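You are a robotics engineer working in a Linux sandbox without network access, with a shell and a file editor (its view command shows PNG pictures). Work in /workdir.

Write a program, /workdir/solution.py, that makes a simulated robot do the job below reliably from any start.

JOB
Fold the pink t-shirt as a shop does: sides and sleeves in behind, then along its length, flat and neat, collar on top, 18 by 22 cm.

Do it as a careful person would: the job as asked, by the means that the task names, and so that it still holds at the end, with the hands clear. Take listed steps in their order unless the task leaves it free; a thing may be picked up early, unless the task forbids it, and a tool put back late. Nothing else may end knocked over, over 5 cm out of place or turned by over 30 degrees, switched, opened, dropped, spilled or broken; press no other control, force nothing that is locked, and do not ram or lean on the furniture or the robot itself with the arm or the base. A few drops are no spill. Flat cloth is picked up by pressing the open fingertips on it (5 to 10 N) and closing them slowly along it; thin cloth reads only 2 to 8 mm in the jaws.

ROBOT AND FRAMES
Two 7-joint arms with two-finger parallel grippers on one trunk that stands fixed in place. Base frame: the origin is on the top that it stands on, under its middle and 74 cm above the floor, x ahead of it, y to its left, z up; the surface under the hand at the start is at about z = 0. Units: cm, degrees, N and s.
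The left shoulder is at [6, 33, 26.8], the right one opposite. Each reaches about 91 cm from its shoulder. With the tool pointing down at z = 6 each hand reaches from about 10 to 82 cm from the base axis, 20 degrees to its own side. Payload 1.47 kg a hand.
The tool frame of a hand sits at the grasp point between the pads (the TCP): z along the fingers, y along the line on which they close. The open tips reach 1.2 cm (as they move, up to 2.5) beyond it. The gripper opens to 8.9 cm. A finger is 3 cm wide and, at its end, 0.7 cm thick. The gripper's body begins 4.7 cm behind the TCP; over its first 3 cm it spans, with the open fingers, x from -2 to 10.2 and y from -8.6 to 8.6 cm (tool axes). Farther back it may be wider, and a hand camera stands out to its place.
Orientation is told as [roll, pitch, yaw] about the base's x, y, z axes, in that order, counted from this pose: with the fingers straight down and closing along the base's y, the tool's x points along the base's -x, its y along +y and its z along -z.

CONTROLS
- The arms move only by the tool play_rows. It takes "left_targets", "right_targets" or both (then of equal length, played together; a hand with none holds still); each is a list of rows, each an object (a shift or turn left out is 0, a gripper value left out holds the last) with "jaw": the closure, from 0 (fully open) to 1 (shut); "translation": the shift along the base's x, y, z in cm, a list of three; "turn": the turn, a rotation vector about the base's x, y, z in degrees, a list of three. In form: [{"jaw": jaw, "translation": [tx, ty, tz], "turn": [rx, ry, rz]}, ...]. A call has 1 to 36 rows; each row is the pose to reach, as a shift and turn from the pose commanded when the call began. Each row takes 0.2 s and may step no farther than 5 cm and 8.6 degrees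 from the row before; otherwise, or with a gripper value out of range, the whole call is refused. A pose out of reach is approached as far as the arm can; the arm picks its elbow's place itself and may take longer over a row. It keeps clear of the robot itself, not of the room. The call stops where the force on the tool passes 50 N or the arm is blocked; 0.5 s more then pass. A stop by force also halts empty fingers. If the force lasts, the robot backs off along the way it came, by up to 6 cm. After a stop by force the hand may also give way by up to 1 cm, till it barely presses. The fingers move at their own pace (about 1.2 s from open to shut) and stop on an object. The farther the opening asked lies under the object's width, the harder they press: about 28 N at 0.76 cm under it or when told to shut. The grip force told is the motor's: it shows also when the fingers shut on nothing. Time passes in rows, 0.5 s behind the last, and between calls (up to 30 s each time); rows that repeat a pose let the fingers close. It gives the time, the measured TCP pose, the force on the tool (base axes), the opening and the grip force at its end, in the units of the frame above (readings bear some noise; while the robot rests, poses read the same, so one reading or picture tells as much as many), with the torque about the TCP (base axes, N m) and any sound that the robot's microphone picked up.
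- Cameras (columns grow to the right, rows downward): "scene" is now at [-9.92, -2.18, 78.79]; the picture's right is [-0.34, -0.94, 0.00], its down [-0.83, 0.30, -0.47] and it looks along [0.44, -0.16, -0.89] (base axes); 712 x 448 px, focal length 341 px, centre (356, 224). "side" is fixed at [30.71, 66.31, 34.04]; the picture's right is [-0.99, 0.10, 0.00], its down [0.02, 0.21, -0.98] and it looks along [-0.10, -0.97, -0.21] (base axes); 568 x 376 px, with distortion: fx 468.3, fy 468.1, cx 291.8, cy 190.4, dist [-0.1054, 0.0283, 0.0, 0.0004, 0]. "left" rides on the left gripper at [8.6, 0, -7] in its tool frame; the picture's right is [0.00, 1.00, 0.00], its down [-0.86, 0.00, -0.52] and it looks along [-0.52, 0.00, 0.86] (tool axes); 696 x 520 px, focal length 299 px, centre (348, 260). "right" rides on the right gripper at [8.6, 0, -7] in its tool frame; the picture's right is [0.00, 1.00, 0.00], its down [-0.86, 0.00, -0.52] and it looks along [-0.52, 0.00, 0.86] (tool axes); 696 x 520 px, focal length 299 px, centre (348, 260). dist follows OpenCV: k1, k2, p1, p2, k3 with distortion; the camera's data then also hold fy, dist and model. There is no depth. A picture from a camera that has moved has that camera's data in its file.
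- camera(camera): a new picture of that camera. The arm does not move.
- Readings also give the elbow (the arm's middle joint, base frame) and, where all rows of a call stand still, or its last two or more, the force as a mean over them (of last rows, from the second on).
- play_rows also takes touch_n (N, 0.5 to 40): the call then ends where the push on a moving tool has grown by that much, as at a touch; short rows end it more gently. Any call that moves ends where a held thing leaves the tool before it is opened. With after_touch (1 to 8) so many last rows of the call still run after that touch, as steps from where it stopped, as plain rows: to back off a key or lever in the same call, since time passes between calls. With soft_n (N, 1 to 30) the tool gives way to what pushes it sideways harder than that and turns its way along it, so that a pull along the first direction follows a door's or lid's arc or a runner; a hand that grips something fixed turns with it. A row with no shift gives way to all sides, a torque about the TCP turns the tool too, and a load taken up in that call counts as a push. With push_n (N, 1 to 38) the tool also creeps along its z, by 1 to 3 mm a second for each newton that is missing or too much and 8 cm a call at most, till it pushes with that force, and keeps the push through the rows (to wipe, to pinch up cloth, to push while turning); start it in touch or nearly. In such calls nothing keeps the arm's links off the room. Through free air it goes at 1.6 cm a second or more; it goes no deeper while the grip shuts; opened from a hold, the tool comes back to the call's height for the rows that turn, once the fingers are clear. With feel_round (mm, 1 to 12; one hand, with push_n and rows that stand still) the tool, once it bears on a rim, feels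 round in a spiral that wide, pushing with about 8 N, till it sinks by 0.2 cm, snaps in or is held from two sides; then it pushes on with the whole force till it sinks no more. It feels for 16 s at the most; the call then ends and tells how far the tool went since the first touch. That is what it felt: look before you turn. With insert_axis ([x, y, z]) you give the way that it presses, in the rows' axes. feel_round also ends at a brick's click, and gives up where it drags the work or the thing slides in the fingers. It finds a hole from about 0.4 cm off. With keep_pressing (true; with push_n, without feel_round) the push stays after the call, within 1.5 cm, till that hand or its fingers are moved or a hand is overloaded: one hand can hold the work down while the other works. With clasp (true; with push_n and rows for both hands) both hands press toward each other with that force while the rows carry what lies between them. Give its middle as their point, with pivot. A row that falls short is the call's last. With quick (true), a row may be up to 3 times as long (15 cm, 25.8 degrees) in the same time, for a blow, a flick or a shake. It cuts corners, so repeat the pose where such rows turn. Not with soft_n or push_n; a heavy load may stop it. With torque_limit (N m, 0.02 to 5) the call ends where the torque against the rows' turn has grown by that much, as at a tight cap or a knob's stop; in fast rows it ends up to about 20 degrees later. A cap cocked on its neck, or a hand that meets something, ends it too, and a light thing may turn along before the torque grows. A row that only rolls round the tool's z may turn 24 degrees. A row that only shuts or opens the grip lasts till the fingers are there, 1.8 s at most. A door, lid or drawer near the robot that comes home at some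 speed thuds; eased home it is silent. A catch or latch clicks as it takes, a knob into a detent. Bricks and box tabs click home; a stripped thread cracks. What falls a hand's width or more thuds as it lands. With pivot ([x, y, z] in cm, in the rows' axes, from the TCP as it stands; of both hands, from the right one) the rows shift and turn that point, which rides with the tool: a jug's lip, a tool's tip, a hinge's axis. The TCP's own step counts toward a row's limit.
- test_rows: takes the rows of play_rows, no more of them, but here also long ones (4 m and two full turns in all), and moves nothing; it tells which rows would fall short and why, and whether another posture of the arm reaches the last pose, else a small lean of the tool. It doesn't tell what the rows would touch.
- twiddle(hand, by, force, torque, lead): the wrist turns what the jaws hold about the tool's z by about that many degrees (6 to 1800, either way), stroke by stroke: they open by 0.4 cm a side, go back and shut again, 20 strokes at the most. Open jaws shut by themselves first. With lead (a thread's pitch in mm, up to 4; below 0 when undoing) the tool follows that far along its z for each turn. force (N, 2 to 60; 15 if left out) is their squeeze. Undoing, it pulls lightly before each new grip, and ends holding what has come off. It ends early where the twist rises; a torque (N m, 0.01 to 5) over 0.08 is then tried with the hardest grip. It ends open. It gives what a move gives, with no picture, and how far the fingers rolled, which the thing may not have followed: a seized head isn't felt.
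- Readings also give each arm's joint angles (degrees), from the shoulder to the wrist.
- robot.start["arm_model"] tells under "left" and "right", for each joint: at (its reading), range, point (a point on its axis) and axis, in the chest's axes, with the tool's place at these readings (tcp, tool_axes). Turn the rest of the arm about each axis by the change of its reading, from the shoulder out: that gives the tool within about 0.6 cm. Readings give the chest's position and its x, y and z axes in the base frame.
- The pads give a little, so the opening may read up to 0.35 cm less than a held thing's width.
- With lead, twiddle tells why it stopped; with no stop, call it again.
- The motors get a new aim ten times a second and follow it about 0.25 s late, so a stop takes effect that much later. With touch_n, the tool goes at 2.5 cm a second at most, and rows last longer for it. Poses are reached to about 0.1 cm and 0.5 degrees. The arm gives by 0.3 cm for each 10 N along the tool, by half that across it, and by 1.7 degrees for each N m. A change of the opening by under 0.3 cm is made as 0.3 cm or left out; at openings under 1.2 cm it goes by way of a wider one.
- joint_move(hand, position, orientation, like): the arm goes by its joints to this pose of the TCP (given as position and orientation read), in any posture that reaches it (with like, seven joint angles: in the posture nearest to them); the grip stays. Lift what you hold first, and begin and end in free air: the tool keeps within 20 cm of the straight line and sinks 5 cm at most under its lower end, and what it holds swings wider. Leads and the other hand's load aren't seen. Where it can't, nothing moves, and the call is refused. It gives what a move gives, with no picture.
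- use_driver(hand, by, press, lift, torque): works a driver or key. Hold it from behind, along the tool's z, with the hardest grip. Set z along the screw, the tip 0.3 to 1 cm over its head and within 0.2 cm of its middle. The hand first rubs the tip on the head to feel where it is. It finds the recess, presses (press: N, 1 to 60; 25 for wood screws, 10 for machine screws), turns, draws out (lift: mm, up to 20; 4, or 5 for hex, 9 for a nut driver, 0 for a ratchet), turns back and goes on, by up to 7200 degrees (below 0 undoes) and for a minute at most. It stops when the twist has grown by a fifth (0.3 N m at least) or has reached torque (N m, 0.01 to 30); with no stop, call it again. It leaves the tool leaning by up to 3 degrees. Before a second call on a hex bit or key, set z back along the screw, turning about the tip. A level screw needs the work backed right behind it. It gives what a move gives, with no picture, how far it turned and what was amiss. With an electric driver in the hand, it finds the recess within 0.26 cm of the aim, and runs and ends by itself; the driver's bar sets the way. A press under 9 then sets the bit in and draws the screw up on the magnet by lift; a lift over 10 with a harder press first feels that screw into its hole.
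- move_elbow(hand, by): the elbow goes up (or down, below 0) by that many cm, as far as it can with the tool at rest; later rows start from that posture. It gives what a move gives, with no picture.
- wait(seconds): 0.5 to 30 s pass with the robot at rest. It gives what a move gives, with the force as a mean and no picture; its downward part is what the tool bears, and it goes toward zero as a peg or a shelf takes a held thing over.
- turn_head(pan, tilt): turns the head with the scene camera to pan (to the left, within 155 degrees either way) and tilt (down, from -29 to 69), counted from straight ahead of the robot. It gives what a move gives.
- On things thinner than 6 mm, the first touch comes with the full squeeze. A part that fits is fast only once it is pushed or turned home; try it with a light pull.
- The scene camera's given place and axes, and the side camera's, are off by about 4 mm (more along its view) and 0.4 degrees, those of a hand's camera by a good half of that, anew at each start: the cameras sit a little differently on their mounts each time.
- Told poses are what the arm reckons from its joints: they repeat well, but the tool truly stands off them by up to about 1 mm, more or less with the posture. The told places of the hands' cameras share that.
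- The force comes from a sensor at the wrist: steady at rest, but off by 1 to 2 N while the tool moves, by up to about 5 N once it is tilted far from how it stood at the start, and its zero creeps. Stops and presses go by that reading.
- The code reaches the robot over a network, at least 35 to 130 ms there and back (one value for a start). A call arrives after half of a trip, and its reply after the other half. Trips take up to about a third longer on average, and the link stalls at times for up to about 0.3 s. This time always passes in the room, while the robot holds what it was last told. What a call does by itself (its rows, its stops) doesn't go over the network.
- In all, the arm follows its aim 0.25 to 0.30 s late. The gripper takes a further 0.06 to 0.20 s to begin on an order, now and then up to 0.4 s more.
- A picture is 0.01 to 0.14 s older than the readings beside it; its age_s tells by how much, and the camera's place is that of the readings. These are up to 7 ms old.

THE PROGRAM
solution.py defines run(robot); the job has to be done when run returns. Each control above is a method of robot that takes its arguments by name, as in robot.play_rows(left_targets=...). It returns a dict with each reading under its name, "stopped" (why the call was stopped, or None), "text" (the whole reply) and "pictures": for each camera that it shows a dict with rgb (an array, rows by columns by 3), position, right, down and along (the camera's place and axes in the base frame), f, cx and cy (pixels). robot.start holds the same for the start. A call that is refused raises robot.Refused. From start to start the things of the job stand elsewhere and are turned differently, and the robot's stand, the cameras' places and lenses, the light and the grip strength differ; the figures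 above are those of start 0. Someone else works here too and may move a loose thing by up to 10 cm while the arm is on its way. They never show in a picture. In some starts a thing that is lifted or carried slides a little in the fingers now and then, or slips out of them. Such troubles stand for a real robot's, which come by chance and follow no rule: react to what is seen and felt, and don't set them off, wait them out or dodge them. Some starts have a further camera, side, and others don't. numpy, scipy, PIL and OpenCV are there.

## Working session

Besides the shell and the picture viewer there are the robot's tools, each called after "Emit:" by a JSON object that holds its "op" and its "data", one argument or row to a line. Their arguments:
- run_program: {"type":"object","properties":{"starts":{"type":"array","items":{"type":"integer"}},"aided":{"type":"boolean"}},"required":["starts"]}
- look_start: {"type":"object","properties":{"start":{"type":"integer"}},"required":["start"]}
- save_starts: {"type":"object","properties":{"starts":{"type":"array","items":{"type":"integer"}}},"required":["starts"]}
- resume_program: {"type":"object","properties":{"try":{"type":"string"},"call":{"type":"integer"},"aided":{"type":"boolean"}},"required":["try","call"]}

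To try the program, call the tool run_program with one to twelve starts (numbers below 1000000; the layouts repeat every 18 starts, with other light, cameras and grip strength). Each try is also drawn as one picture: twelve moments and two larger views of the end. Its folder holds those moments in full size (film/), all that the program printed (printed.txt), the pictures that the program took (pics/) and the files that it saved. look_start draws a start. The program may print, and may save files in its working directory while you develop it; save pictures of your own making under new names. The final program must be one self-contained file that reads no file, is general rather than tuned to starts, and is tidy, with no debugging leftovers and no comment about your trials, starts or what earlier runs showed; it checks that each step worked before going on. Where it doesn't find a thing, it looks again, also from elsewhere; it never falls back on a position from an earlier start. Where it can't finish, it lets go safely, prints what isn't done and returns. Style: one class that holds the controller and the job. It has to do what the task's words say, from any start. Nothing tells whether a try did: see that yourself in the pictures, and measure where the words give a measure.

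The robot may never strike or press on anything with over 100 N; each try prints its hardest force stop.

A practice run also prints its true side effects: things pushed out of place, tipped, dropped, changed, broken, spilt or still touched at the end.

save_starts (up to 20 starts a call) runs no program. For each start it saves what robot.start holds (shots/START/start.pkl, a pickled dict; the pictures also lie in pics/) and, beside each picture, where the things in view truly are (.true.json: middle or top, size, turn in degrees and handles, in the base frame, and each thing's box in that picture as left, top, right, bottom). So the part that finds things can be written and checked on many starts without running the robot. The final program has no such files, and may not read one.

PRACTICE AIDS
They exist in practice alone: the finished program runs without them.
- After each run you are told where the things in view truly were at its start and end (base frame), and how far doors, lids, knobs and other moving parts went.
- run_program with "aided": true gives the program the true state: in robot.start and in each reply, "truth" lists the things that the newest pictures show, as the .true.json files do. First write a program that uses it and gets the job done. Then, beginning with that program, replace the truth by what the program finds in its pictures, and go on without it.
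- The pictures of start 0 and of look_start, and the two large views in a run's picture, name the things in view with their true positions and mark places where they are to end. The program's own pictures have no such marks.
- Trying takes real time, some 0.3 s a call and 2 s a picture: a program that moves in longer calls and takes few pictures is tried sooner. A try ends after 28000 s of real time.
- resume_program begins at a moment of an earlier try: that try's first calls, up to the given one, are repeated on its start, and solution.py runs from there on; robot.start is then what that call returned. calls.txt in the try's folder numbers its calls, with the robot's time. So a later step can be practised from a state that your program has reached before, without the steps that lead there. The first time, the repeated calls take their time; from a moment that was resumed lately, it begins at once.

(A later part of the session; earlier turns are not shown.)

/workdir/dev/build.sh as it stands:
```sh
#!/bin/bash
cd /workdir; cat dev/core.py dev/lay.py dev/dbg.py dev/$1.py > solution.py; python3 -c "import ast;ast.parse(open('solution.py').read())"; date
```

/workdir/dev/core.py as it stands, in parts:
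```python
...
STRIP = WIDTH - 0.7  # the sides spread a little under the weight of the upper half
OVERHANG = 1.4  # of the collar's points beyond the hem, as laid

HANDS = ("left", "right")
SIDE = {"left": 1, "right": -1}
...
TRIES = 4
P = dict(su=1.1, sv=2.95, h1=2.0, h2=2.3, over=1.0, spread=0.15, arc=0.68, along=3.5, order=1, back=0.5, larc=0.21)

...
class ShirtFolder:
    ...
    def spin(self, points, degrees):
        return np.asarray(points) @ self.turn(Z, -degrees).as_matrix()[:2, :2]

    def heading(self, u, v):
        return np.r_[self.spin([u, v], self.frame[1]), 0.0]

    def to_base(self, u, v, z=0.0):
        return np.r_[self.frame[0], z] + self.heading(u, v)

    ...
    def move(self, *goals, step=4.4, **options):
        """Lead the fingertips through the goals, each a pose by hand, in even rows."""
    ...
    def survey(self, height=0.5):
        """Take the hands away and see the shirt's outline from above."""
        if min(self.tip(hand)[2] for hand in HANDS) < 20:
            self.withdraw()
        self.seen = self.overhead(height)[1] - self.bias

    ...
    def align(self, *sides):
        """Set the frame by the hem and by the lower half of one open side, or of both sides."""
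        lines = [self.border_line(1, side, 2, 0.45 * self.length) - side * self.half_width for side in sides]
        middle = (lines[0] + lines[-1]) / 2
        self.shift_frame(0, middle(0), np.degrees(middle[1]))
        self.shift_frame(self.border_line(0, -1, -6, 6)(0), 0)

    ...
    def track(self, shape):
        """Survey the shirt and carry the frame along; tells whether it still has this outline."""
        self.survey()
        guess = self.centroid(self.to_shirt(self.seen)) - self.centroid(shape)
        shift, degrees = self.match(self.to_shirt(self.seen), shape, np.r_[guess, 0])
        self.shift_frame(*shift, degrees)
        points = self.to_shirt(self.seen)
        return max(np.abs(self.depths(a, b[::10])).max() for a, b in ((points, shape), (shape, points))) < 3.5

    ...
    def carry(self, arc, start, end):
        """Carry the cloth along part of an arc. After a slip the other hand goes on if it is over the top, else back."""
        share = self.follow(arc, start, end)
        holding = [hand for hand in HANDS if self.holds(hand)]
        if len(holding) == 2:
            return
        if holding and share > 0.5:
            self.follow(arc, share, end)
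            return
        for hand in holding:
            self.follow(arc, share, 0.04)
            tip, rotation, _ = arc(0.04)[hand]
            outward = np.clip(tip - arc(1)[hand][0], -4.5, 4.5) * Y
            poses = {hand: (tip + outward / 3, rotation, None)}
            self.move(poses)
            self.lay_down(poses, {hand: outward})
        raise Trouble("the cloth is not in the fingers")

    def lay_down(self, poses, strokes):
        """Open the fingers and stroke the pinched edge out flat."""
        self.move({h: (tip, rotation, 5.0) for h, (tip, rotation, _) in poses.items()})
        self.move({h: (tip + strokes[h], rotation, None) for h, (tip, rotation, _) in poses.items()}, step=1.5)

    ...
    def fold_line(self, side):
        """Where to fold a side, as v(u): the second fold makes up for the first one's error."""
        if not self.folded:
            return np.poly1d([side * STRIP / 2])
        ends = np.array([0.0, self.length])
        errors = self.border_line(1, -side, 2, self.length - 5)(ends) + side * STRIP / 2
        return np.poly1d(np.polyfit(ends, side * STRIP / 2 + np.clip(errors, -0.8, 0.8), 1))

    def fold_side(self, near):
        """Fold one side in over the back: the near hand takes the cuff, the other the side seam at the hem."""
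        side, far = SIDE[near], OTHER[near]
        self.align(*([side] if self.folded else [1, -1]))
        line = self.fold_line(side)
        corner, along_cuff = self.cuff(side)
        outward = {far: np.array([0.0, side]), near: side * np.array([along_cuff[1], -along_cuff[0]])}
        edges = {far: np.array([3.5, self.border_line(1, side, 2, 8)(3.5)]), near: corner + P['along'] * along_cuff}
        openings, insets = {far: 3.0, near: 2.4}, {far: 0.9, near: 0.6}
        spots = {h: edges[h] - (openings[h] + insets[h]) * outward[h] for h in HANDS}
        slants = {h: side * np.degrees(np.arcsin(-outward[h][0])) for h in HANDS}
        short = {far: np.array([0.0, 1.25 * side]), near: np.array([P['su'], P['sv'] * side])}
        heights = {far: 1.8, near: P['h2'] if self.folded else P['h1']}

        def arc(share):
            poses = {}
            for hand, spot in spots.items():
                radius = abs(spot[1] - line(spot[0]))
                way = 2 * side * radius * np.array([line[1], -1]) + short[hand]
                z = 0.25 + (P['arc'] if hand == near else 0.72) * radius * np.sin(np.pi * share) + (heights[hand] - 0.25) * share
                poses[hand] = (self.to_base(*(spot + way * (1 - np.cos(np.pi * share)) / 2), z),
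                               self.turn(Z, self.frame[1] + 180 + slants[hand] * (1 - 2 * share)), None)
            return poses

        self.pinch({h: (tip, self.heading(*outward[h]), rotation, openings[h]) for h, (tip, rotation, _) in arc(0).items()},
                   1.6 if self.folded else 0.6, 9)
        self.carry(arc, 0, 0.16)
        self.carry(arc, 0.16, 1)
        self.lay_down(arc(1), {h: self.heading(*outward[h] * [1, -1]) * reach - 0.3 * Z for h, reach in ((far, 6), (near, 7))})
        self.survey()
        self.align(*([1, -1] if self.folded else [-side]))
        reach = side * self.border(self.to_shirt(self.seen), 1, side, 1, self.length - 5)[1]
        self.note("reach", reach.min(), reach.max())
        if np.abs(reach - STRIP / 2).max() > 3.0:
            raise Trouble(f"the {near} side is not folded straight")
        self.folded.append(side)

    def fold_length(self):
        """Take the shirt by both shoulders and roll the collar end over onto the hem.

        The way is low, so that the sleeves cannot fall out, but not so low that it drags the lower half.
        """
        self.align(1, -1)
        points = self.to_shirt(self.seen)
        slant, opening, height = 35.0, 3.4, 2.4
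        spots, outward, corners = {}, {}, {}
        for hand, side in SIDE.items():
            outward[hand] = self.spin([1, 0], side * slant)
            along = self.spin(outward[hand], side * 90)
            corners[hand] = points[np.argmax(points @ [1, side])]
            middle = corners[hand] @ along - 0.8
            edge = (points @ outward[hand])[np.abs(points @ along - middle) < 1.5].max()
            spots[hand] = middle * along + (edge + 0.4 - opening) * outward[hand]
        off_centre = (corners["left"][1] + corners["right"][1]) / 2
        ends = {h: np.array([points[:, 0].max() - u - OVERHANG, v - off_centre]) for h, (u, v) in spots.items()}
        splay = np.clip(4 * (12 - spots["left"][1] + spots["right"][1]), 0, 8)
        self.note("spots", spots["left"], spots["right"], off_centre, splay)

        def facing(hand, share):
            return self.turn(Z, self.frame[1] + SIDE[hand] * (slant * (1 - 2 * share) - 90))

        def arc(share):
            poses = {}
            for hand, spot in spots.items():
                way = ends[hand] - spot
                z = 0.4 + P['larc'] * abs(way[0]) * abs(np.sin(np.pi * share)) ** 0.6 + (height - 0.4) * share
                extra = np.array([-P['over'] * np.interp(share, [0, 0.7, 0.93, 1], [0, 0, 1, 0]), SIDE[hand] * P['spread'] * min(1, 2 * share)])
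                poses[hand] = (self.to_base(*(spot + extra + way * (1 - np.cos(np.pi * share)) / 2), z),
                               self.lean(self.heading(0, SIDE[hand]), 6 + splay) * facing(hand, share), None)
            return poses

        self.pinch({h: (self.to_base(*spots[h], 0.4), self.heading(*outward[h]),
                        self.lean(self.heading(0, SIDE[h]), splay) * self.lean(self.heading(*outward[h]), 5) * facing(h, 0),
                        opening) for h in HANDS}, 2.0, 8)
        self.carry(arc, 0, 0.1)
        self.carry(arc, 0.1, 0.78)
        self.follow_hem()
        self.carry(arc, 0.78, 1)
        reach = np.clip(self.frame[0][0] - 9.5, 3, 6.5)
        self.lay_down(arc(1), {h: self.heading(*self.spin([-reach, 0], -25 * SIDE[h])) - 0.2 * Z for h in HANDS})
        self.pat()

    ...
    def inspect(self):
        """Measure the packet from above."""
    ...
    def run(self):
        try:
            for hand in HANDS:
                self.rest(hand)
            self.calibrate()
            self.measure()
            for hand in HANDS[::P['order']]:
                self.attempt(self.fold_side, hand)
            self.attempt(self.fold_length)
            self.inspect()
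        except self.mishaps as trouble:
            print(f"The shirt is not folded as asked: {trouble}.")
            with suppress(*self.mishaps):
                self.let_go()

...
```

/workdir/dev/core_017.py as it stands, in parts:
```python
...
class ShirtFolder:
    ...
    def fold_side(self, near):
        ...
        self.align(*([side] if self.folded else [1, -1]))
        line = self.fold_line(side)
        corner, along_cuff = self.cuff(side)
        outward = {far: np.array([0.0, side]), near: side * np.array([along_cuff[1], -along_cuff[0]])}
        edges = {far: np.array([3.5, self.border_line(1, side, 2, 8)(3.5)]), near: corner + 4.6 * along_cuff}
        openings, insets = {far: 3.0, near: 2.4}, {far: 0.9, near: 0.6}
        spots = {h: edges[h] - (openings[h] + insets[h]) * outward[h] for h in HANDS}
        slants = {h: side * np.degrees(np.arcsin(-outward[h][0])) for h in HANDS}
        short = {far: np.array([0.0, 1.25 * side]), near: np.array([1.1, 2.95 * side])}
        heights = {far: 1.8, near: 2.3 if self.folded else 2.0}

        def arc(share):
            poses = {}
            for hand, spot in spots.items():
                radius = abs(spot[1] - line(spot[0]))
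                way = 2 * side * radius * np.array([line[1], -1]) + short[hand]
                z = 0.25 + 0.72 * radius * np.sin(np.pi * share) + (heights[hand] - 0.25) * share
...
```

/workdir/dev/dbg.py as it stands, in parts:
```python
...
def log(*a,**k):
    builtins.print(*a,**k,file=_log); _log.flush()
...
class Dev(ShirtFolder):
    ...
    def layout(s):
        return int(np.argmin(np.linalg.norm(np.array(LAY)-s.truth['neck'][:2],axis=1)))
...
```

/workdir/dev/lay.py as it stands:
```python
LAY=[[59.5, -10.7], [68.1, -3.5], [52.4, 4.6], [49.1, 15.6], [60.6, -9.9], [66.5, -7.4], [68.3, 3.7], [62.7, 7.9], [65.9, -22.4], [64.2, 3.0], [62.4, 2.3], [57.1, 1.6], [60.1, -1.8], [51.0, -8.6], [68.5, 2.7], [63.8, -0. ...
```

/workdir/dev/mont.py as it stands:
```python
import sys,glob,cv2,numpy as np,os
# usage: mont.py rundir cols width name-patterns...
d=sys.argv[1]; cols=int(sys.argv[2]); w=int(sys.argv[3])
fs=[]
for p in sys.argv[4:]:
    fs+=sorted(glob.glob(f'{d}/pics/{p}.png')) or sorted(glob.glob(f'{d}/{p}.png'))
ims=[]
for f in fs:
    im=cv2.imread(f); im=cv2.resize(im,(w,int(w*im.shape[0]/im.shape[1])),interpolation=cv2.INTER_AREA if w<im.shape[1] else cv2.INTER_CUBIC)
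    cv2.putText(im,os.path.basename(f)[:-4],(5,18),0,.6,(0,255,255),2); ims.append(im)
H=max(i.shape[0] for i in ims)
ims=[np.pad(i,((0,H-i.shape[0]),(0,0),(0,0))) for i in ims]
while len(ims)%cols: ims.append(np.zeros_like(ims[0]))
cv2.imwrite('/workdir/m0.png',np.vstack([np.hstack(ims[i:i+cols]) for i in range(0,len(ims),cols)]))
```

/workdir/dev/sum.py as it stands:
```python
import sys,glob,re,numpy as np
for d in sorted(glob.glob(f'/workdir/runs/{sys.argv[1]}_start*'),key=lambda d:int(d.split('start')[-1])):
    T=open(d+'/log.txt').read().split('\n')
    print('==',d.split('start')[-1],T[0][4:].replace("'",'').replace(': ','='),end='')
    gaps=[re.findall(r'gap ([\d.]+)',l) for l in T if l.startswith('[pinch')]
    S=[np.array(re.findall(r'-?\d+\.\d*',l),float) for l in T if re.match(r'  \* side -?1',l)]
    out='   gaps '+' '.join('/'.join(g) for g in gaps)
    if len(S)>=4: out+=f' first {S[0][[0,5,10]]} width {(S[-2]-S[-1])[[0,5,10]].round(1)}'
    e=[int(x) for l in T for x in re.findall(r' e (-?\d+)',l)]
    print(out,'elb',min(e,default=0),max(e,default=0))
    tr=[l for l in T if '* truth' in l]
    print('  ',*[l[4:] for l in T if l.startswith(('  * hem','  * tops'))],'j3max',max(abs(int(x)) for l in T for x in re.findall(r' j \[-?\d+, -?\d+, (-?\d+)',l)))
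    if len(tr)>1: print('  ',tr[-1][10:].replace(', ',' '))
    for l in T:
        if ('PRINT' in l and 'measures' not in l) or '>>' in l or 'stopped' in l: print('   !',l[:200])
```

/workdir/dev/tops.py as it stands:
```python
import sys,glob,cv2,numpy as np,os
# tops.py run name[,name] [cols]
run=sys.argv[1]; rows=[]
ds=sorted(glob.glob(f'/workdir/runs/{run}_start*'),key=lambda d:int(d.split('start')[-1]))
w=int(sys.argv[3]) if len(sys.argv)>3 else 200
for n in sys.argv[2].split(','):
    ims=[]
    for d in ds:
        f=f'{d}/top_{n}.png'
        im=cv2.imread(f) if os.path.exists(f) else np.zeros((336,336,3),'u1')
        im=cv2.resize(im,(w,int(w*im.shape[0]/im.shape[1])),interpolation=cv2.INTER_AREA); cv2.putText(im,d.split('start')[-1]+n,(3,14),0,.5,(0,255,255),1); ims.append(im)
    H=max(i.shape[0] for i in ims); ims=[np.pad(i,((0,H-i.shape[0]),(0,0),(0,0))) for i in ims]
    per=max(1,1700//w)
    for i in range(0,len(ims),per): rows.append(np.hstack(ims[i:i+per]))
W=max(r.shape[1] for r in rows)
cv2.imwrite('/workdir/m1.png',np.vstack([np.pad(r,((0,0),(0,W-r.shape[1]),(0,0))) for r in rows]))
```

View /workdir/m1.png

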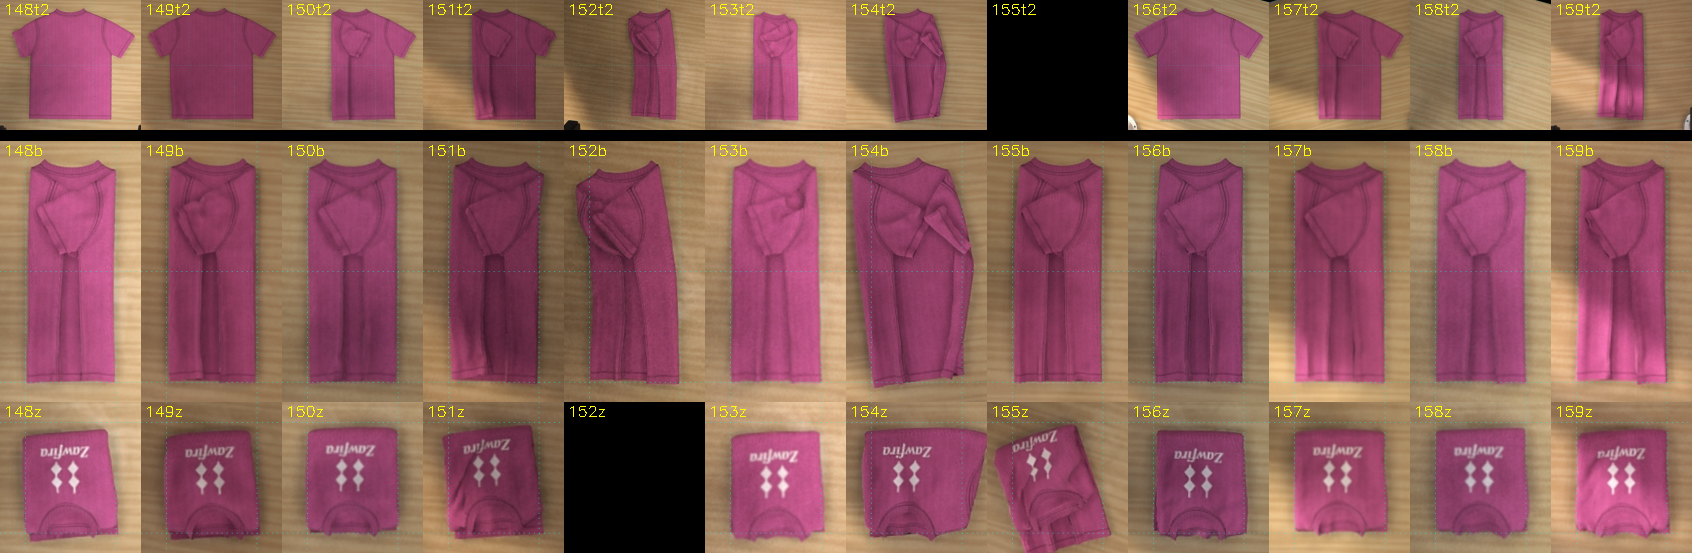

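```bash
cd /workdir; grep -v travel runs/022_start152/log.txt | sed -e 's/ e -\?[0-9]* j \[[^]]*\]//g' | sed -n 22,40p; ls runs/022_start152/film; grep -n -i -E "play_rows" runs/022_start152/calls.txt | tail -14 | cut -c1-120; python3 dev/mont.py runs/022_start152 3 560 'top_a' 'top_b' 'film/08*' 'film/09*' 'film/10*'
```

```text
[overhead] t=76.2  | l [38.   1.1 48.5] Fz -0.1 gap 8.88
  * reach 8.28 8.76
  * truth [[0.0, -16.7], [0.5, 1.4], [36.0, -4.1], [34.7, -25.3]] [43.2 -0. ] z [0.2, 1.8, 0.6, 0.3] 0.2 2.6 0.78
  * side 1 [8.4 8.4 8.3 8.3 8.3 8.5 8.6 8.6 8.7 8.7 8.7]
  * side -1 [-16.6 -16.6 -16.5 -16.6 -16.6 -16.6 -19.2 -23.  -25.5 -21.1 -13.1]
[approach] t=85.7  | l [ 23.4 -12.9   4.4] Fz 0.0 gap 3.0 | r [ 51.5 -21.2   4.3] Fz -0.1 gap 2.39
[press] t=87.1  | l [ 23.3 -12.9   0.6] Fz 0.4 gap 3.0 | r [ 51.6 -21.3   0.5] Fz 0.6 gap 2.39
[press] t=88.6  | l [ 23.4 -13.1   0.3] Fz 11.1 gap 3.04 | r [ 51.8 -21.2   0.4] Fz 9.0 gap 2.39
[pinch] t=90.3  | l [ 23.5 -12.    0.3] Fz 7.3 gap 0.48 | r [ 52.4 -20.5   0.4] Fz 9.7 gap 0.36
[follow] t=91.6  | l [ 23.3 -10.6   1.2] Fz -0.1 gap 0.43 | r [ 51.9 -18.8   4.2] Fz 0.0 gap 0.36
[follow] t=95.2  | l [23.4 -5.2  1.8] Fz 0.5 gap 0.43 | r [53.1  2.3  2.3] Fz 0.0 gap 0.32
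[lay_down] t=96.6  | l [23.3 -5.4  1.9] Fz 0.4 gap 5.04 | r [53.1  2.3  2.3] Fz 0.0 gap 4.96
[lay_down] t=98.3  | l [23.4  0.7  1.5] Fz 0.2 gap 5.04 | r [49.5  8.3  2. ] Fz -0.2 gap 4.96
[withdraw] t=99.9  | l [23.3  1.7 11.1] Fz 0.1 gap 5.04 | r [49.4  7.3 11.1] Fz -0.3 gap 4.96
[overhead] t=108.8  | l [38.   1.  48.4] Fz 0.0 gap 8.88
  * reach 5.54 8.86
[overhead] t=116.0  | l [36.3  2.5 48.5] Fz -0.1 gap 8.88
  * track False 10.16 [18.1  7.8] 5.98
PRINT The shirt is not folded as asked: the right side is not folded straight.
00_0s.png
01_9s.png
02_22s.png
03_28s.png
04_41s.png
05_53s.png
06_65s.png
07_76s.png
08_87s.png
09_95s.png
10_109s.png
11_118s.png
38:38 66.8 s play_rows
39:39 68.0 s play_rows
43:43 76.2 s play_rows
48:48 85.7 s play_rows
51:51 87.1 s play_rows
52:52 88.6 s play_rows
53:53 90.3 s play_rows
54:54 91.6 s play_rows
55:55 95.2 s play_rows
56:56 96.6 s play_rows
57:57 98.3 s play_rows
58:58 99.9 s play_rows
62:62 108.8 s play_rows
68:68 116.0 s play_rows
```

View /workdir/runs/022_start152/top_b.png

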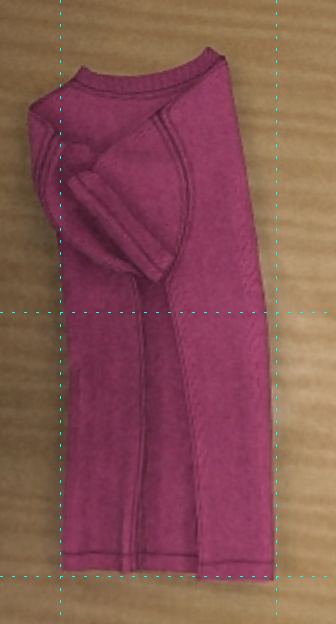

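```bash
cd /workdir; grep "open" runs/022_start152/log.txt; sed -n 60,66p runs/022_start152/calls.txt; python3 - <<'E'
s=open('dev/core.py').read()
old=s[s.index("        off_centre = (corners"):s.index("        splay = np.clip")]
new='''        collar = [points[np.argmax(points @ [1, 0.25 * side])] for side in (1, -1)]
        across = collar[0] - collar[1]
        askew = np.degrees(np.arctan2(-across[0], across[1]))
        off_centre = self.spin(corners["left"] + corners["right"], -askew)[1] / 2
        top = np.array([self.spin(collar[0], -askew)[0] - OVERHANG, off_centre])
        ends = {h: (self.spin(spot, -askew) - top) * [-1, 1] for h, spot in spots.items()}
'''
s=s.replace(old,new)
s=s.replace("off_centre, splay)","off_centre, splay, askew, ends)")
s=s.replace("slant * (1 - 2 * share) - 90))","slant * (1 - 2 * share) - 90) + askew * (1 - share))")
s=s.replace("""        spots, outward, corners = {}, {}, {}
        for hand, side in SIDE.items():
            outward[hand] = self.spin([1, 0], side * slant)
""","""        collar = [points[np.argmax(points @ [1, 0.25 * side])] for side in (1, -1)]
        across = collar[0] - collar[1]
        askew = np.degrees(np.arctan2(-across[0], across[1]))
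        spots, outward, corners = {}, {}, {}
        for hand, side in SIDE.items():
            outward[hand] = self.spin([1, 0], askew + side * slant)
""")
s=s.replace("""            spots[hand] = middle * along + (edge + 0.4 - opening) * outward[hand]
        collar = [points[np.argmax(points @ [1, 0.25 * side])] for side in (1, -1)]
        across = collar[0] - collar[1]
        askew = np.degrees(np.arctan2(-across[0], across[1]))
""","""            spots[hand] = middle * along + (edge + 0.4 - opening) * outward[hand]
""")
s=s.replace("corners[hand] = points[np.argmax(points @ [1, side])]","corners[hand] = points[np.argmax(points @ self.spin([1, side], askew))]")
open('dev/core.py','w').write(s)
E
cat > dev/e14.py <<'E'
def run(robot):
    s=Dev(robot); s.frame=(np.array([20.,.9]),0.); s.length=44.7; s.half_width=16.6; s.bias=np.array(BIAS); s.table_edge=75; s.aim=np.array([43.3,1.]); s.folded=[1,-1]
    s.survey(); s.fold_length(); s.inspect()
E
python3 - <<'E'
import re
l=[l for l in open('/workdir/runs/022_start152/log.txt') if '* open' in l][0]
b=re.search(r'bias \[(.*?)\]',l).group(1).split()
open('/workdir/dev/e14.py','a').write(f"BIAS=[{b[0]},{b[1]}]\n")
E
dev/build.sh e14
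```

```text
  * open [25.1 -7.6] -19.8 16.58 44.91 bias [ 0.1 -0.1] edge 76.46
60 104.4 s joint_move
61 107.3 s joint_move
62 108.8 s play_rows
63 108.9 s camera
64 111.9 s joint_move
65 113.0 s turn_head
66 113.1 s camera
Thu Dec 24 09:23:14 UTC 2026
```

Emit:
{"op": "resume_program", "data": {
  "try": "022_start152",
  "call": 62,
  "aided": true
}}

```text
start 152: the program ran to its end; ended at 169 s after 36 calls; force stops 0; side effects: none; picture: runs/023_start152/film.png
truly, at the start (base frame, cm): pink t-shirt middle [46.9, -15.5, 0.2], its own corners (two of the hem, then the upper outer ends) [[19.4, -23.3, 0.2], [30.8, 8.0, 0.2], [66.3, 4.3, 0.3], [49.0, -43.1, 0.4]], the middle of its top edge [65.9, -22.4, 0.2], 100% lying open
truly, at the end (base frame, cm): pink t-shirt middle [30.2, 0.9, 1.2], its own corners (two of the hem, then the upper outer ends) [[19.0, -1.7, 1.3], [19.5, 2.7, 1.4], [26.7, -2.3, 1.6], [29.9, 7.1, 1.0]], the middle of its top edge [19.7, -1.0, 1.4], 26% lying open
The packet measures 18.9 by 22.0 cm and fills 92% of that.
```

```bash
cd /workdir; grep -E "spots|hem" runs/023_start152/log.txt; python3 dev/mont.py runs/023_start152 2 450 'top_z' '*_side'
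```

```text
  * spots [37.7  8.9] [41.2 -2.6] -2.6 1.77 8.4 {'left': array([3.2, 5.9]), 'right': array([ 1.4, -6. ])}
  * hem [-0.  -0.2] [ 0.  17.1]
```

View /workdir/runs/023_start152/top_z.png

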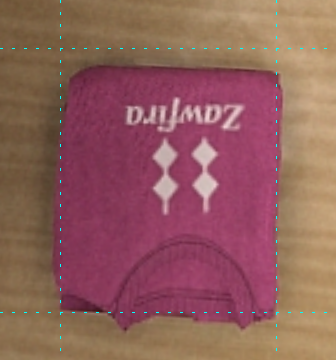

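```bash
cd /workdir; python3 - <<'E'
s=open('dev/core.py').read()
s=s.replace('splay = np.clip(4 * (12 - spots["left"][1] + spots["right"][1]), 0, 8)','splay = np.clip(4 * (12 - np.linalg.norm(spots["left"] - spots["right"])), 0, 8)')
s=s.replace("if np.abs(reach - STRIP / 2).max() > 3.0:","if reach.max() > STRIP / 2 + 3.5 or reach.min() < STRIP / 2 - 5:")
s=s.replace("np.clip(errors, -0.8, 0.8)","np.clip(errors, -1.5, 1.5)")
s=s.replace("""        self.lay_down(arc(1), {h: self.heading(*outward[h] * [1, -1]) * reach - 0.3 * Z for h, reach in ((far, 6), (near, 7))})
""","""        ways = {h: self.heading(*outward[h] * [1, -1]) for h in HANDS}
        poses = arc(1)
        self.move({h: (tip + (h == near) * (P['up'] * Z - P['retreat'] * ways[h]), rotation, P['open'] if h == near else 5.0) for h, (tip, rotation, _) in poses.items()})
        if P['up']:
            self.move({h: (tip - (h == near) * P['retreat'] * ways[h], rotation, None) for h, (tip, rotation, _) in poses.items()})
        self.move({h: (tip + (ways[h] * P['reach'] + P['dz'] * Z if h == near else ways[h] * 6 - 0.3 * Z), rotation, None) for h, (tip, rotation, _) in poses.items()}, step=1.5)
""")
s=s.replace("larc=0.21)","larc=0.21, up=0, retreat=0, open=5.0, reach=7, dz=-0.3)")
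open('dev/core.py','w').write(s)
E
cat > dev/e12.py <<'E'
def run(robot):
    s=Dev(robot); k=(s.layout()-16)%18
    a=[dict(open=3.2,reach=6,dz=-.2),dict(h1=1.7,h2=2.4,reach=6.5,dz=0),dict(up=.8,retreat=2.0,reach=6,dz=-.2)][k//4]
    P.update(a); log('  *',a); s.run()
E
dev/build.sh e12
```

```text
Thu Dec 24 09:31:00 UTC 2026
```

Emit:
{"op": "run_program", "data": {
  "starts": [160,161,162,163,164,165,166,167,168,169,170,171],
  "aided": true
}}

```text
start 160: the program ran to its end; ended at 157 s after 96 calls; force stops 0; side effects: none; picture: runs/024_start160/film.png
truly, at the start (base frame, cm): pink t-shirt middle [39.2, -3.8, 0.2], its own corners (two of the hem, then the upper outer ends) [[18.3, -23.2, 0.2], [14.1, 9.8, 0.2], [47.4, 22.7, 0.3], [53.8, -27.4, 0.3]], the middle of its top edge [59.3, -1.3, 0.2], 100% lying open
truly, at the end (base frame, cm): pink t-shirt middle [29.9, 0.9, 1.3], its own corners (two of the hem, then the upper outer ends) [[19.7, -1.4, 1.1], [19.9, 3.9, 1.8], [26.8, -4.7, 1.7], [32.3, 1.7, 1.2]], the middle of its top edge [19.2, 1.4, 1.3], 26% lying open
The packet measures 18.3 by 21.1 cm and fills 93% of that.

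start 161: the program ran to its end; ended at 155 s after 96 calls; force stops 0; side effects: none; picture: runs/024_start161/film.png
truly, at the start (base frame, cm): pink t-shirt middle [47.9, -4.6, 0.2], its own corners (two of the hem, then the upper outer ends) [[22.6, -17.7, 0.2], [27.4, 15.2, 0.2], [62.9, 18.7, 0.3], [55.6, -31.2, 0.3]], the middle of its top edge [68.0, -7.5, 0.2], 100% lying open
truly, at the end (base frame, cm): pink t-shirt middle [30.6, 0.7, 1.2], its own corners (two of the hem, then the upper outer ends) [[20.5, -1.4, 1.5], [20.2, 3.4, 1.6], [27.4, -4.8, 1.4], [30.9, 4.5, 0.8]], the middle of its top edge [19.8, 0.5, 1.5], 26% lying open
The packet measures 18.8 by 22.1 cm and fills 90% of that.

start 162: the program ran to its end; ended at 157 s after 96 calls; force stops 0; side effects: none; picture: runs/024_start162/film.png
truly, at the start (base frame, cm): pink t-shirt middle [39.4, -8.0, 0.2], its own corners (two of the hem, then the upper outer ends) [[14.2, -21.4, 0.2], [18.7, 11.6, 0.2], [54.2, 15.5, 0.3], [47.4, -34.5, 0.3]], the middle of its top edge [59.5, -10.7, 0.2], 100% lying open
truly, at the end (base frame, cm): pink t-shirt middle [29.3, 0.7, 1.2], its own corners (two of the hem, then the upper outer ends) [[18.5, -3.7, 1.2], [18.6, 2.5, 1.7], [26.4, -5.1, 2.0], [31.1, 2.1, 1.3]], the middle of its top edge [19.0, 1.2, 1.2], 26% lying open
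The packet measures 19.0 by 21.2 cm and fills 94% of that.

start 163: the program ran to its end; ended at 162 s after 96 calls; force stops 0; side effects: none; picture: runs/024_start163/film.png
truly, at the start (base frame, cm): pink t-shirt middle [47.9, -2.0, 0.2], its own corners (two of the hem, then the upper outer ends) [[23.6, -17.0, 0.2], [26.0, 16.2, 0.2], [61.2, 22.3, 0.3], [57.6, -28.0, 0.3]], the middle of its top edge [68.1, -3.5, 0.2], 100% lying open
truly, at the end (base frame, cm): pink t-shirt middle [30.4, 0.8, 1.2], its own corners (two of the hem, then the upper outer ends) [[19.8, -2.1, 2.0], [20.7, 2.5, 1.6], [27.0, -4.9, 2.2], [31.6, 2.6, 1.5]], the middle of its top edge [22.7, 0.6, 0.6], 25% lying open
The packet measures 18.6 by 21.1 cm and fills 93% of that.

start 164: the program ran to its end; ended at 150 s after 96 calls; force stops 0; side effects: none; picture: runs/024_start164/film.png
truly, at the start (base frame, cm): pink t-shirt middle [33.1, -1.6, 0.2], its own corners (two of the hem, then the upper outer ends) [[16.1, -24.5, 0.2], [6.0, 7.2, 0.2], [36.4, 25.9, 0.3], [51.7, -22.2, 0.3]], the middle of its top edge [52.4, 4.6, 0.2], 100% lying open
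truly, at the end (base frame, cm): pink t-shirt middle [24.5, 0.9, 1.2], its own corners (two of the hem, then the upper outer ends) [[13.6, -2.7, 1.6], [14.3, 3.1, 1.5], [21.6, -5.2, 1.6], [26.9, 1.6, 0.5]], the middle of its top edge [14.0, 0.7, 1.1], 26% lying open
The packet measures 18.7 by 22.1 cm and fills 92% of that.

start 165: the program ran to its end; ended at 157 s after 96 calls; force stops 0; side effects: none; picture: runs/024_start165/film.png
truly, at the start (base frame, cm): pink t-shirt middle [30.7, 7.2, 0.2], its own corners (two of the hem, then the upper outer ends) [[16.6, -17.6, 0.2], [2.7, 12.6, 0.2], [30.5, 34.9, 0.3], [51.6, -11.0, 0.2]], the middle of its top edge [49.1, 15.6, 0.2], 100% lying open
truly, at the end (base frame, cm): pink t-shirt middle [23.8, 0.7, 1.2], its own corners (two of the hem, then the upper outer ends) [[13.2, -2.9, 1.8], [13.3, 2.3, 1.7], [21.2, -5.5, 1.6], [25.3, 2.9, 0.8]], the middle of its top edge [13.6, 0.9, 1.2], 26% lying open
The packet measures 18.6 by 21.9 cm and fills 92% of that.

start 166: the program ran to its end; ended at 163 s after 96 calls; force stops 0; side effects: none; picture: runs/024_start166/film.png
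truly, at the start (base frame, cm): pink t-shirt middle [40.7, -6.0, 0.2], its own corners (two of the hem, then the upper outer ends) [[14.8, -17.9, 0.2], [21.1, 14.7, 0.2], [56.8, 16.6, 0.3], [47.2, -33.0, 0.3]], the middle of its top edge [60.6, -9.9, 0.2], 100% lying open
truly, at the end (base frame, cm): pink t-shirt middle [30.3, 0.8, 1.2], its own corners (two of the hem, then the upper outer ends) [[19.7, -1.5, 1.3], [20.4, 2.6, 1.6], [27.0, -5.3, 2.0], [31.6, 2.7, 1.4]], the middle of its top edge [19.8, 0.7, 1.2], 25% lying open
The packet measures 18.6 by 22.0 cm and fills 91% of that.

start 167: the program ran to its end; ended at 153 s after 96 calls; force stops 0; side effects: none; picture: runs/024_start167/film.png
truly, at the start (base frame, cm): pink t-shirt middle [47.1, -1.7, 0.2], its own corners (two of the hem, then the upper outer ends) [[20.2, -11.1, 0.2], [29.6, 20.9, 0.2], [65.3, 19.3, 0.3], [50.9, -29.1, 0.3]], the middle of its top edge [66.5, -7.4, 0.2], 100% lying open
truly, at the end (base frame, cm): pink t-shirt middle [30.5, 0.7, 1.2], its own corners (two of the hem, then the upper outer ends) [[20.2, -2.8, 1.1], [20.6, 3.3, 1.6], [27.3, -5.4, 1.6], [30.5, 4.5, 0.9]], the middle of its top edge [19.6, 0.9, 0.9], 27% lying open
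The packet measures 18.7 by 22.2 cm and fills 93% of that.

start 168: the program ran to its end; ended at 161 s after 98 calls; force stops 0; side effects: none; picture: runs/024_start168/film.png
truly, at the start (base frame, cm): pink t-shirt middle [48.2, 0.9, 0.2], its own corners (two of the hem, then the upper outer ends) [[27.6, -18.8, 0.2], [23.0, 14.2, 0.2], [56.1, 27.5, 0.3], [63.0, -22.5, 0.3]], the middle of its top edge [68.3, 3.7, 0.2], 100% lying open
truly, at the end (base frame, cm): pink t-shirt middle [30.9, 0.7, 1.2], its own corners (two of the hem, then the upper outer ends) [[20.0, -2.0, 1.8], [20.5, 4.2, 1.8], [27.8, -5.4, 1.8], [31.9, 2.9, 0.8]], the middle of its top edge [20.6, 0.5, 1.0], 26% lying open
The packet measures 19.2 by 21.6 cm and fills 90% of that.

start 169: the program ran to its end; ended at 161 s after 98 calls; force stops 0; side effects: none; picture: runs/024_start169/film.png
truly, at the start (base frame, cm): pink t-shirt middle [43.1, 2.9, 0.2], its own corners (two of the hem, then the upper outer ends) [[24.8, -19.0, 0.2], [16.5, 13.2, 0.2], [47.9, 30.1, 0.3], [60.5, -18.7, 0.3]], the middle of its top edge [62.7, 7.9, 0.2], 100% lying open
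truly, at the end (base frame, cm): pink t-shirt middle [30.6, 1.2, 1.3], its own corners (two of the hem, then the upper outer ends) [[21.5, -1.6, 1.7], [20.1, 3.6, 1.6], [27.9, -4.6, 1.7], [31.5, 3.2, 1.3]], the middle of its top edge [21.1, 1.6, 0.6], 25% lying open
The packet measures 18.4 by 21.4 cm and fills 91% of that.

start 170: the program ran to its end; ended at 161 s after 98 calls; force stops 0; side effects: none; picture: runs/024_start170/film.png
truly, at the start (base frame, cm): pink t-shirt middle [46.9, -15.5, 0.2], its own corners (two of the hem, then the upper outer ends) [[19.4, -23.3, 0.2], [30.8, 8.0, 0.2], [66.3, 4.3, 0.3], [49.0, -43.1, 0.4]], the middle of its top edge [65.9, -22.4, 0.2], 100% lying open
truly, at the end (base frame, cm): pink t-shirt middle [30.7, 0.7, 1.2], its own corners (two of the hem, then the upper outer ends) [[20.1, -1.3, 1.6], [20.7, 2.5, 1.7], [27.2, -4.8, 2.1], [31.6, 2.7, 1.1]], the middle of its top edge [22.4, 1.3, 0.8], 26% lying open
The packet measures 18.4 by 20.9 cm and fills 92% of that.

start 171: the program ran to its end; ended at 157 s after 98 calls; force stops 0; side effects: none; picture: runs/024_start171/film.png
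truly, at the start (base frame, cm): pink t-shirt middle [44.4, -1.5, 0.2], its own corners (two of the hem, then the upper outer ends) [[25.5, -22.8, 0.2], [18.1, 9.7, 0.2], [50.1, 25.7, 0.3], [61.1, -23.6, 0.3]], the middle of its top edge [64.2, 3.0, 0.2], 100% lying open
truly, at the end (base frame, cm): pink t-shirt middle [30.6, 1.0, 1.2], its own corners (two of the hem, then the upper outer ends) [[20.7, -0.9, 1.5], [20.7, 4.3, 1.2], [28.1, -4.4, 1.4], [32.4, 2.1, 1.6]], the middle of its top edge [19.9, 1.1, 0.9], 26% lying open
The packet measures 18.2 by 21.9 cm and fills 91% of that.
```

```bash
cd /workdir; python3 dev/sum.py 024 | grep -v tops | sed -e 's/gaps.*first/first/'; python3 dev/tops.py 024 a,b,z 141
```

```text
== 160 {open=3.2, reach=6, dz=-0.2}   first [8.9 8.6 8.8] width [17.5 17.1 17.3] elb -37 39
   [[0.5 -2.6] [0.7 2.7] [7.6 -5.9] [13.1 0.5]] [-0.   0.3] z [1.1 1.8 1.7 1.2] 1.3 3.2 0.26
== 161 {open=3.2, reach=6, dz=-0.2}   first [8.8 8.7 8.8] width [17.4 17.5 17.4] elb -37 38
   [[0.5 -2.1] [0.2 2.7] [7.3 -5.6] [10.9 3.7]] [-0.2 -0.2] z [1.5 1.6 1.4 0.8] 1.5 3.3 0.26
== 162 {open=3.2, reach=6, dz=-0.2}   first [8.3 8.3 8.7] width [17.8 17.5 17.4] elb -38 38
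   [[-0.6 -4.4] [-0.5 1.8] [7.3 -5.8] [12.0 1.4]] [-0.1  0.5] z [1.2 1.7 2.0 1.3] 1.2 3.0 0.26
== 163 {open=3.2, reach=6, dz=-0.2}   first [8.1 8.5 9. ] width [17.6 17.4 17.2] elb -37 38
   [[-0.3 -2.7] [0.7 1.9] [6.9 -5.6] [11.6 1.9]] [ 2.6 -0. ] z [2.0 1.6 2.2 1.5] 0.6 3.3 0.25
== 164 {h1=1.7, h2=2.4, reach=6.5, dz=0}   first [8.2 8.5 8.9] width [17.5 17.5 17.1] elb -39 39
   [[-0.6 -3.3] [0.2 2.5] [7.4 -5.8] [12.7 0.9]] [-0.2  0.1] z [1.6 1.5 1.6 0.5] 1.1 3.2 0.26
== 165 {h1=1.7, h2=2.4, reach=6.5, dz=0}   first [8.4 8.4 8.4] width [18.  17.4 17.2] elb -38 40
   [[-0.6 -3.3] [-0.4 1.9] [7.4 -6.0] [11.6 2.4]] [-0.1  0.5] z [1.8 1.7 1.6 0.8] 1.2 3.2 0.26
== 166 {h1=1.7, h2=2.4, reach=6.5, dz=0}   first [8.3 8.4 8.6] width [17.8 17.2 17.2] elb -37 38
   [[-0.1 -2.2] [0.6 1.9] [7.1 -6.1] [11.8 1.8]] [-0. -0.] z [1.3 1.6 2.0 1.4] 1.2 3.4 0.25
== 167 {h1=1.7, h2=2.4, reach=6.5, dz=0}   first [8.4 8.4 8.5] width [17.8 17.6 17.1] elb -37 38
   [[0.2 -3.8] [0.5 2.3] [7.3 -6.3] [10.4 3.6]] [-0.5 -0.1] z [1.1 1.6 1.6 0.9] 0.9 3.0 0.27
== 168 {up=0.8, retreat=2.0, reach=6, dz=-0.2}   first [9.1 8.5 8.9] width [18.4 17.2 17.3] elb -37 38
   [[-0.2 -2.9] [0.3 3.3] [7.6 -6.3] [11.7 1.9]] [ 0.4 -0.4] z [1.8 1.8 1.8 0.8] 1.0 3.2 0.26
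== 169 {up=0.8, retreat=2.0, reach=6, dz=-0.2}   first [9.  8.5 8.5] width [16.5 17.  17.2] elb -36 39
   [[1.8 -3.1] [0.3 2.1] [8.2 -6.0] [11.7 1.9]] [1.3 0.1] z [1.7 1.6 1.7 1.3] 0.6 3.3 0.25
== 170 {up=0.8, retreat=2.0, reach=6, dz=-0.2}   first [8.3 8.5 8.7] width [17.4 17.2 17.3] elb -37 38
   [[0.1 -1.9] [0.8 1.9] [7.1 -5.5] [11.7 1.9]] [2.4 0.7] z [1.6 1.7 2.1 1.1] 0.8 3.4 0.26
== 171 {up=0.8, retreat=2.0, reach=6, dz=-0.2}   first [9.1 8.9 8.7] width [17.5 17.4 17.4] elb -36 39
   [[0.6 -2.0] [0.7 3.2] [8.0 -5.6] [12.4 0.9]] [-0.1 -0. ] z [1.5 1.2 1.4 1.6] 0.9 3.2 0.26
```

View /workdir/m1.png

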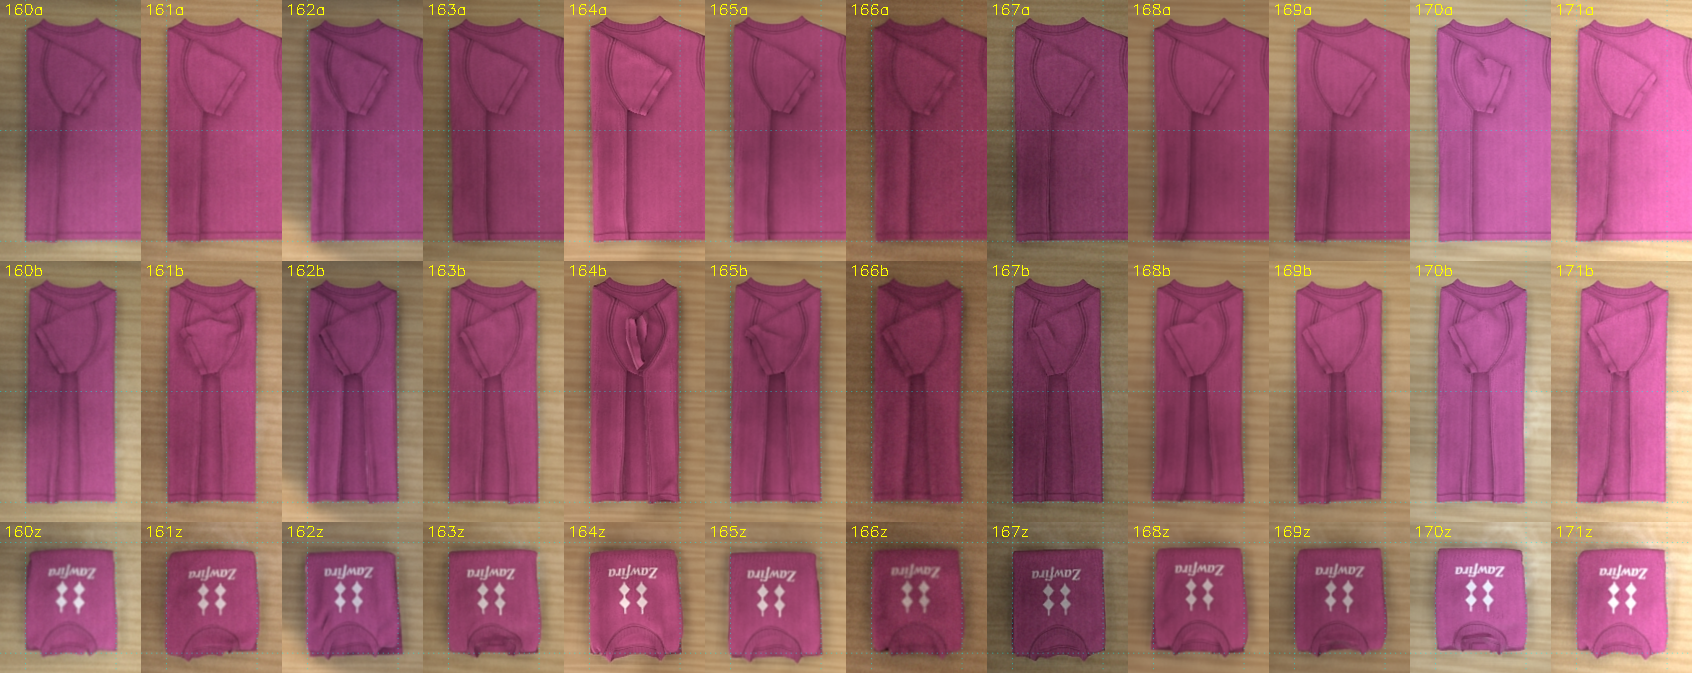

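```bash
cd /workdir; cp dev/core.py dev/core_params.py; python3 - <<'E'
import re
s=open('dev/core.py').read()
s=re.sub(r"P = dict\(.*\)\n","",s)
s=s.replace("np.array([P['su'], P['sv'] * side])","np.array([1.1, 2.95 * side])").replace("P['h2'] if self.folded else P['h1']","2.3 if self.folded else 1.9")
s=s.replace("(P['arc'] if hand == near else 0.72)","0.7").replace("P['along']","3.5").replace("HANDS[::P['order']]","HANDS").replace("P['larc']","0.2")
a=s.index("        ways = {h: self.heading(*outward[h] * [1, -1])"); b=s.index("        self.survey()\n        self.align(*([1, -1] if self.folded")
s=s[:a]+"        self.lay_down(arc(1), 3.4, {h: 6 * self.heading(*outward[h] * [1, -1]) - 0.25 * Z for h in HANDS})\n"+s[b:]
s=s.replace("def lay_down(self, poses, strokes):","def lay_down(self, poses, opening, strokes):").replace("(tip, rotation, 5.0) for h","(tip, rotation, opening) for h")
s=s.replace("self.lay_down(poses, {hand: outward})","self.lay_down(poses, 5.0, {hand: outward})").replace("self.lay_down(arc(1), {h: self.heading(*self.spin","self.lay_down(arc(1), 5.0, {h: self.heading(*self.spin")
s=s.replace("""                extra = np.array([-P['over'] * np.interp(share, [0, 0.7, 0.93, 1], [0, 0, 1, 0]), SIDE[hand] * P['spread'] * min(1, 2 * share)])
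                poses[hand] = (self.to_base(*(spot + extra + way * (1 - np.cos(np.pi * share)) / 2), z),
""","""                u, v = spot + way * (1 - np.cos(np.pi * share)) / 2
                poses[hand] = (self.to_base(u - np.interp(share, [0.7, 0.945, 1], [0, 1.3, 0]), v, z),
""")
s=s.replace("ends = {h: (self.spin(spot, -askew) - top) * [-1, 1] for h, spot in spots.items()}","ends = {h: (self.spin(spot, -askew) - top) * [-1, 1] + [0, 0.2 * SIDE[h]] for h, spot in spots.items()}")
s=s.replace("OVERHANG = 1.4","OVERHANG = 0.9")
assert "P[" not in s
open('dev/core.py','w').write(s)
E
cat > dev/e11.py <<'E'
def run(robot):
    s=Dev(robot); log('  * nominal'); s.run()
E
dev/build.sh e11
```

```text
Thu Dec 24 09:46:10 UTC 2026
```

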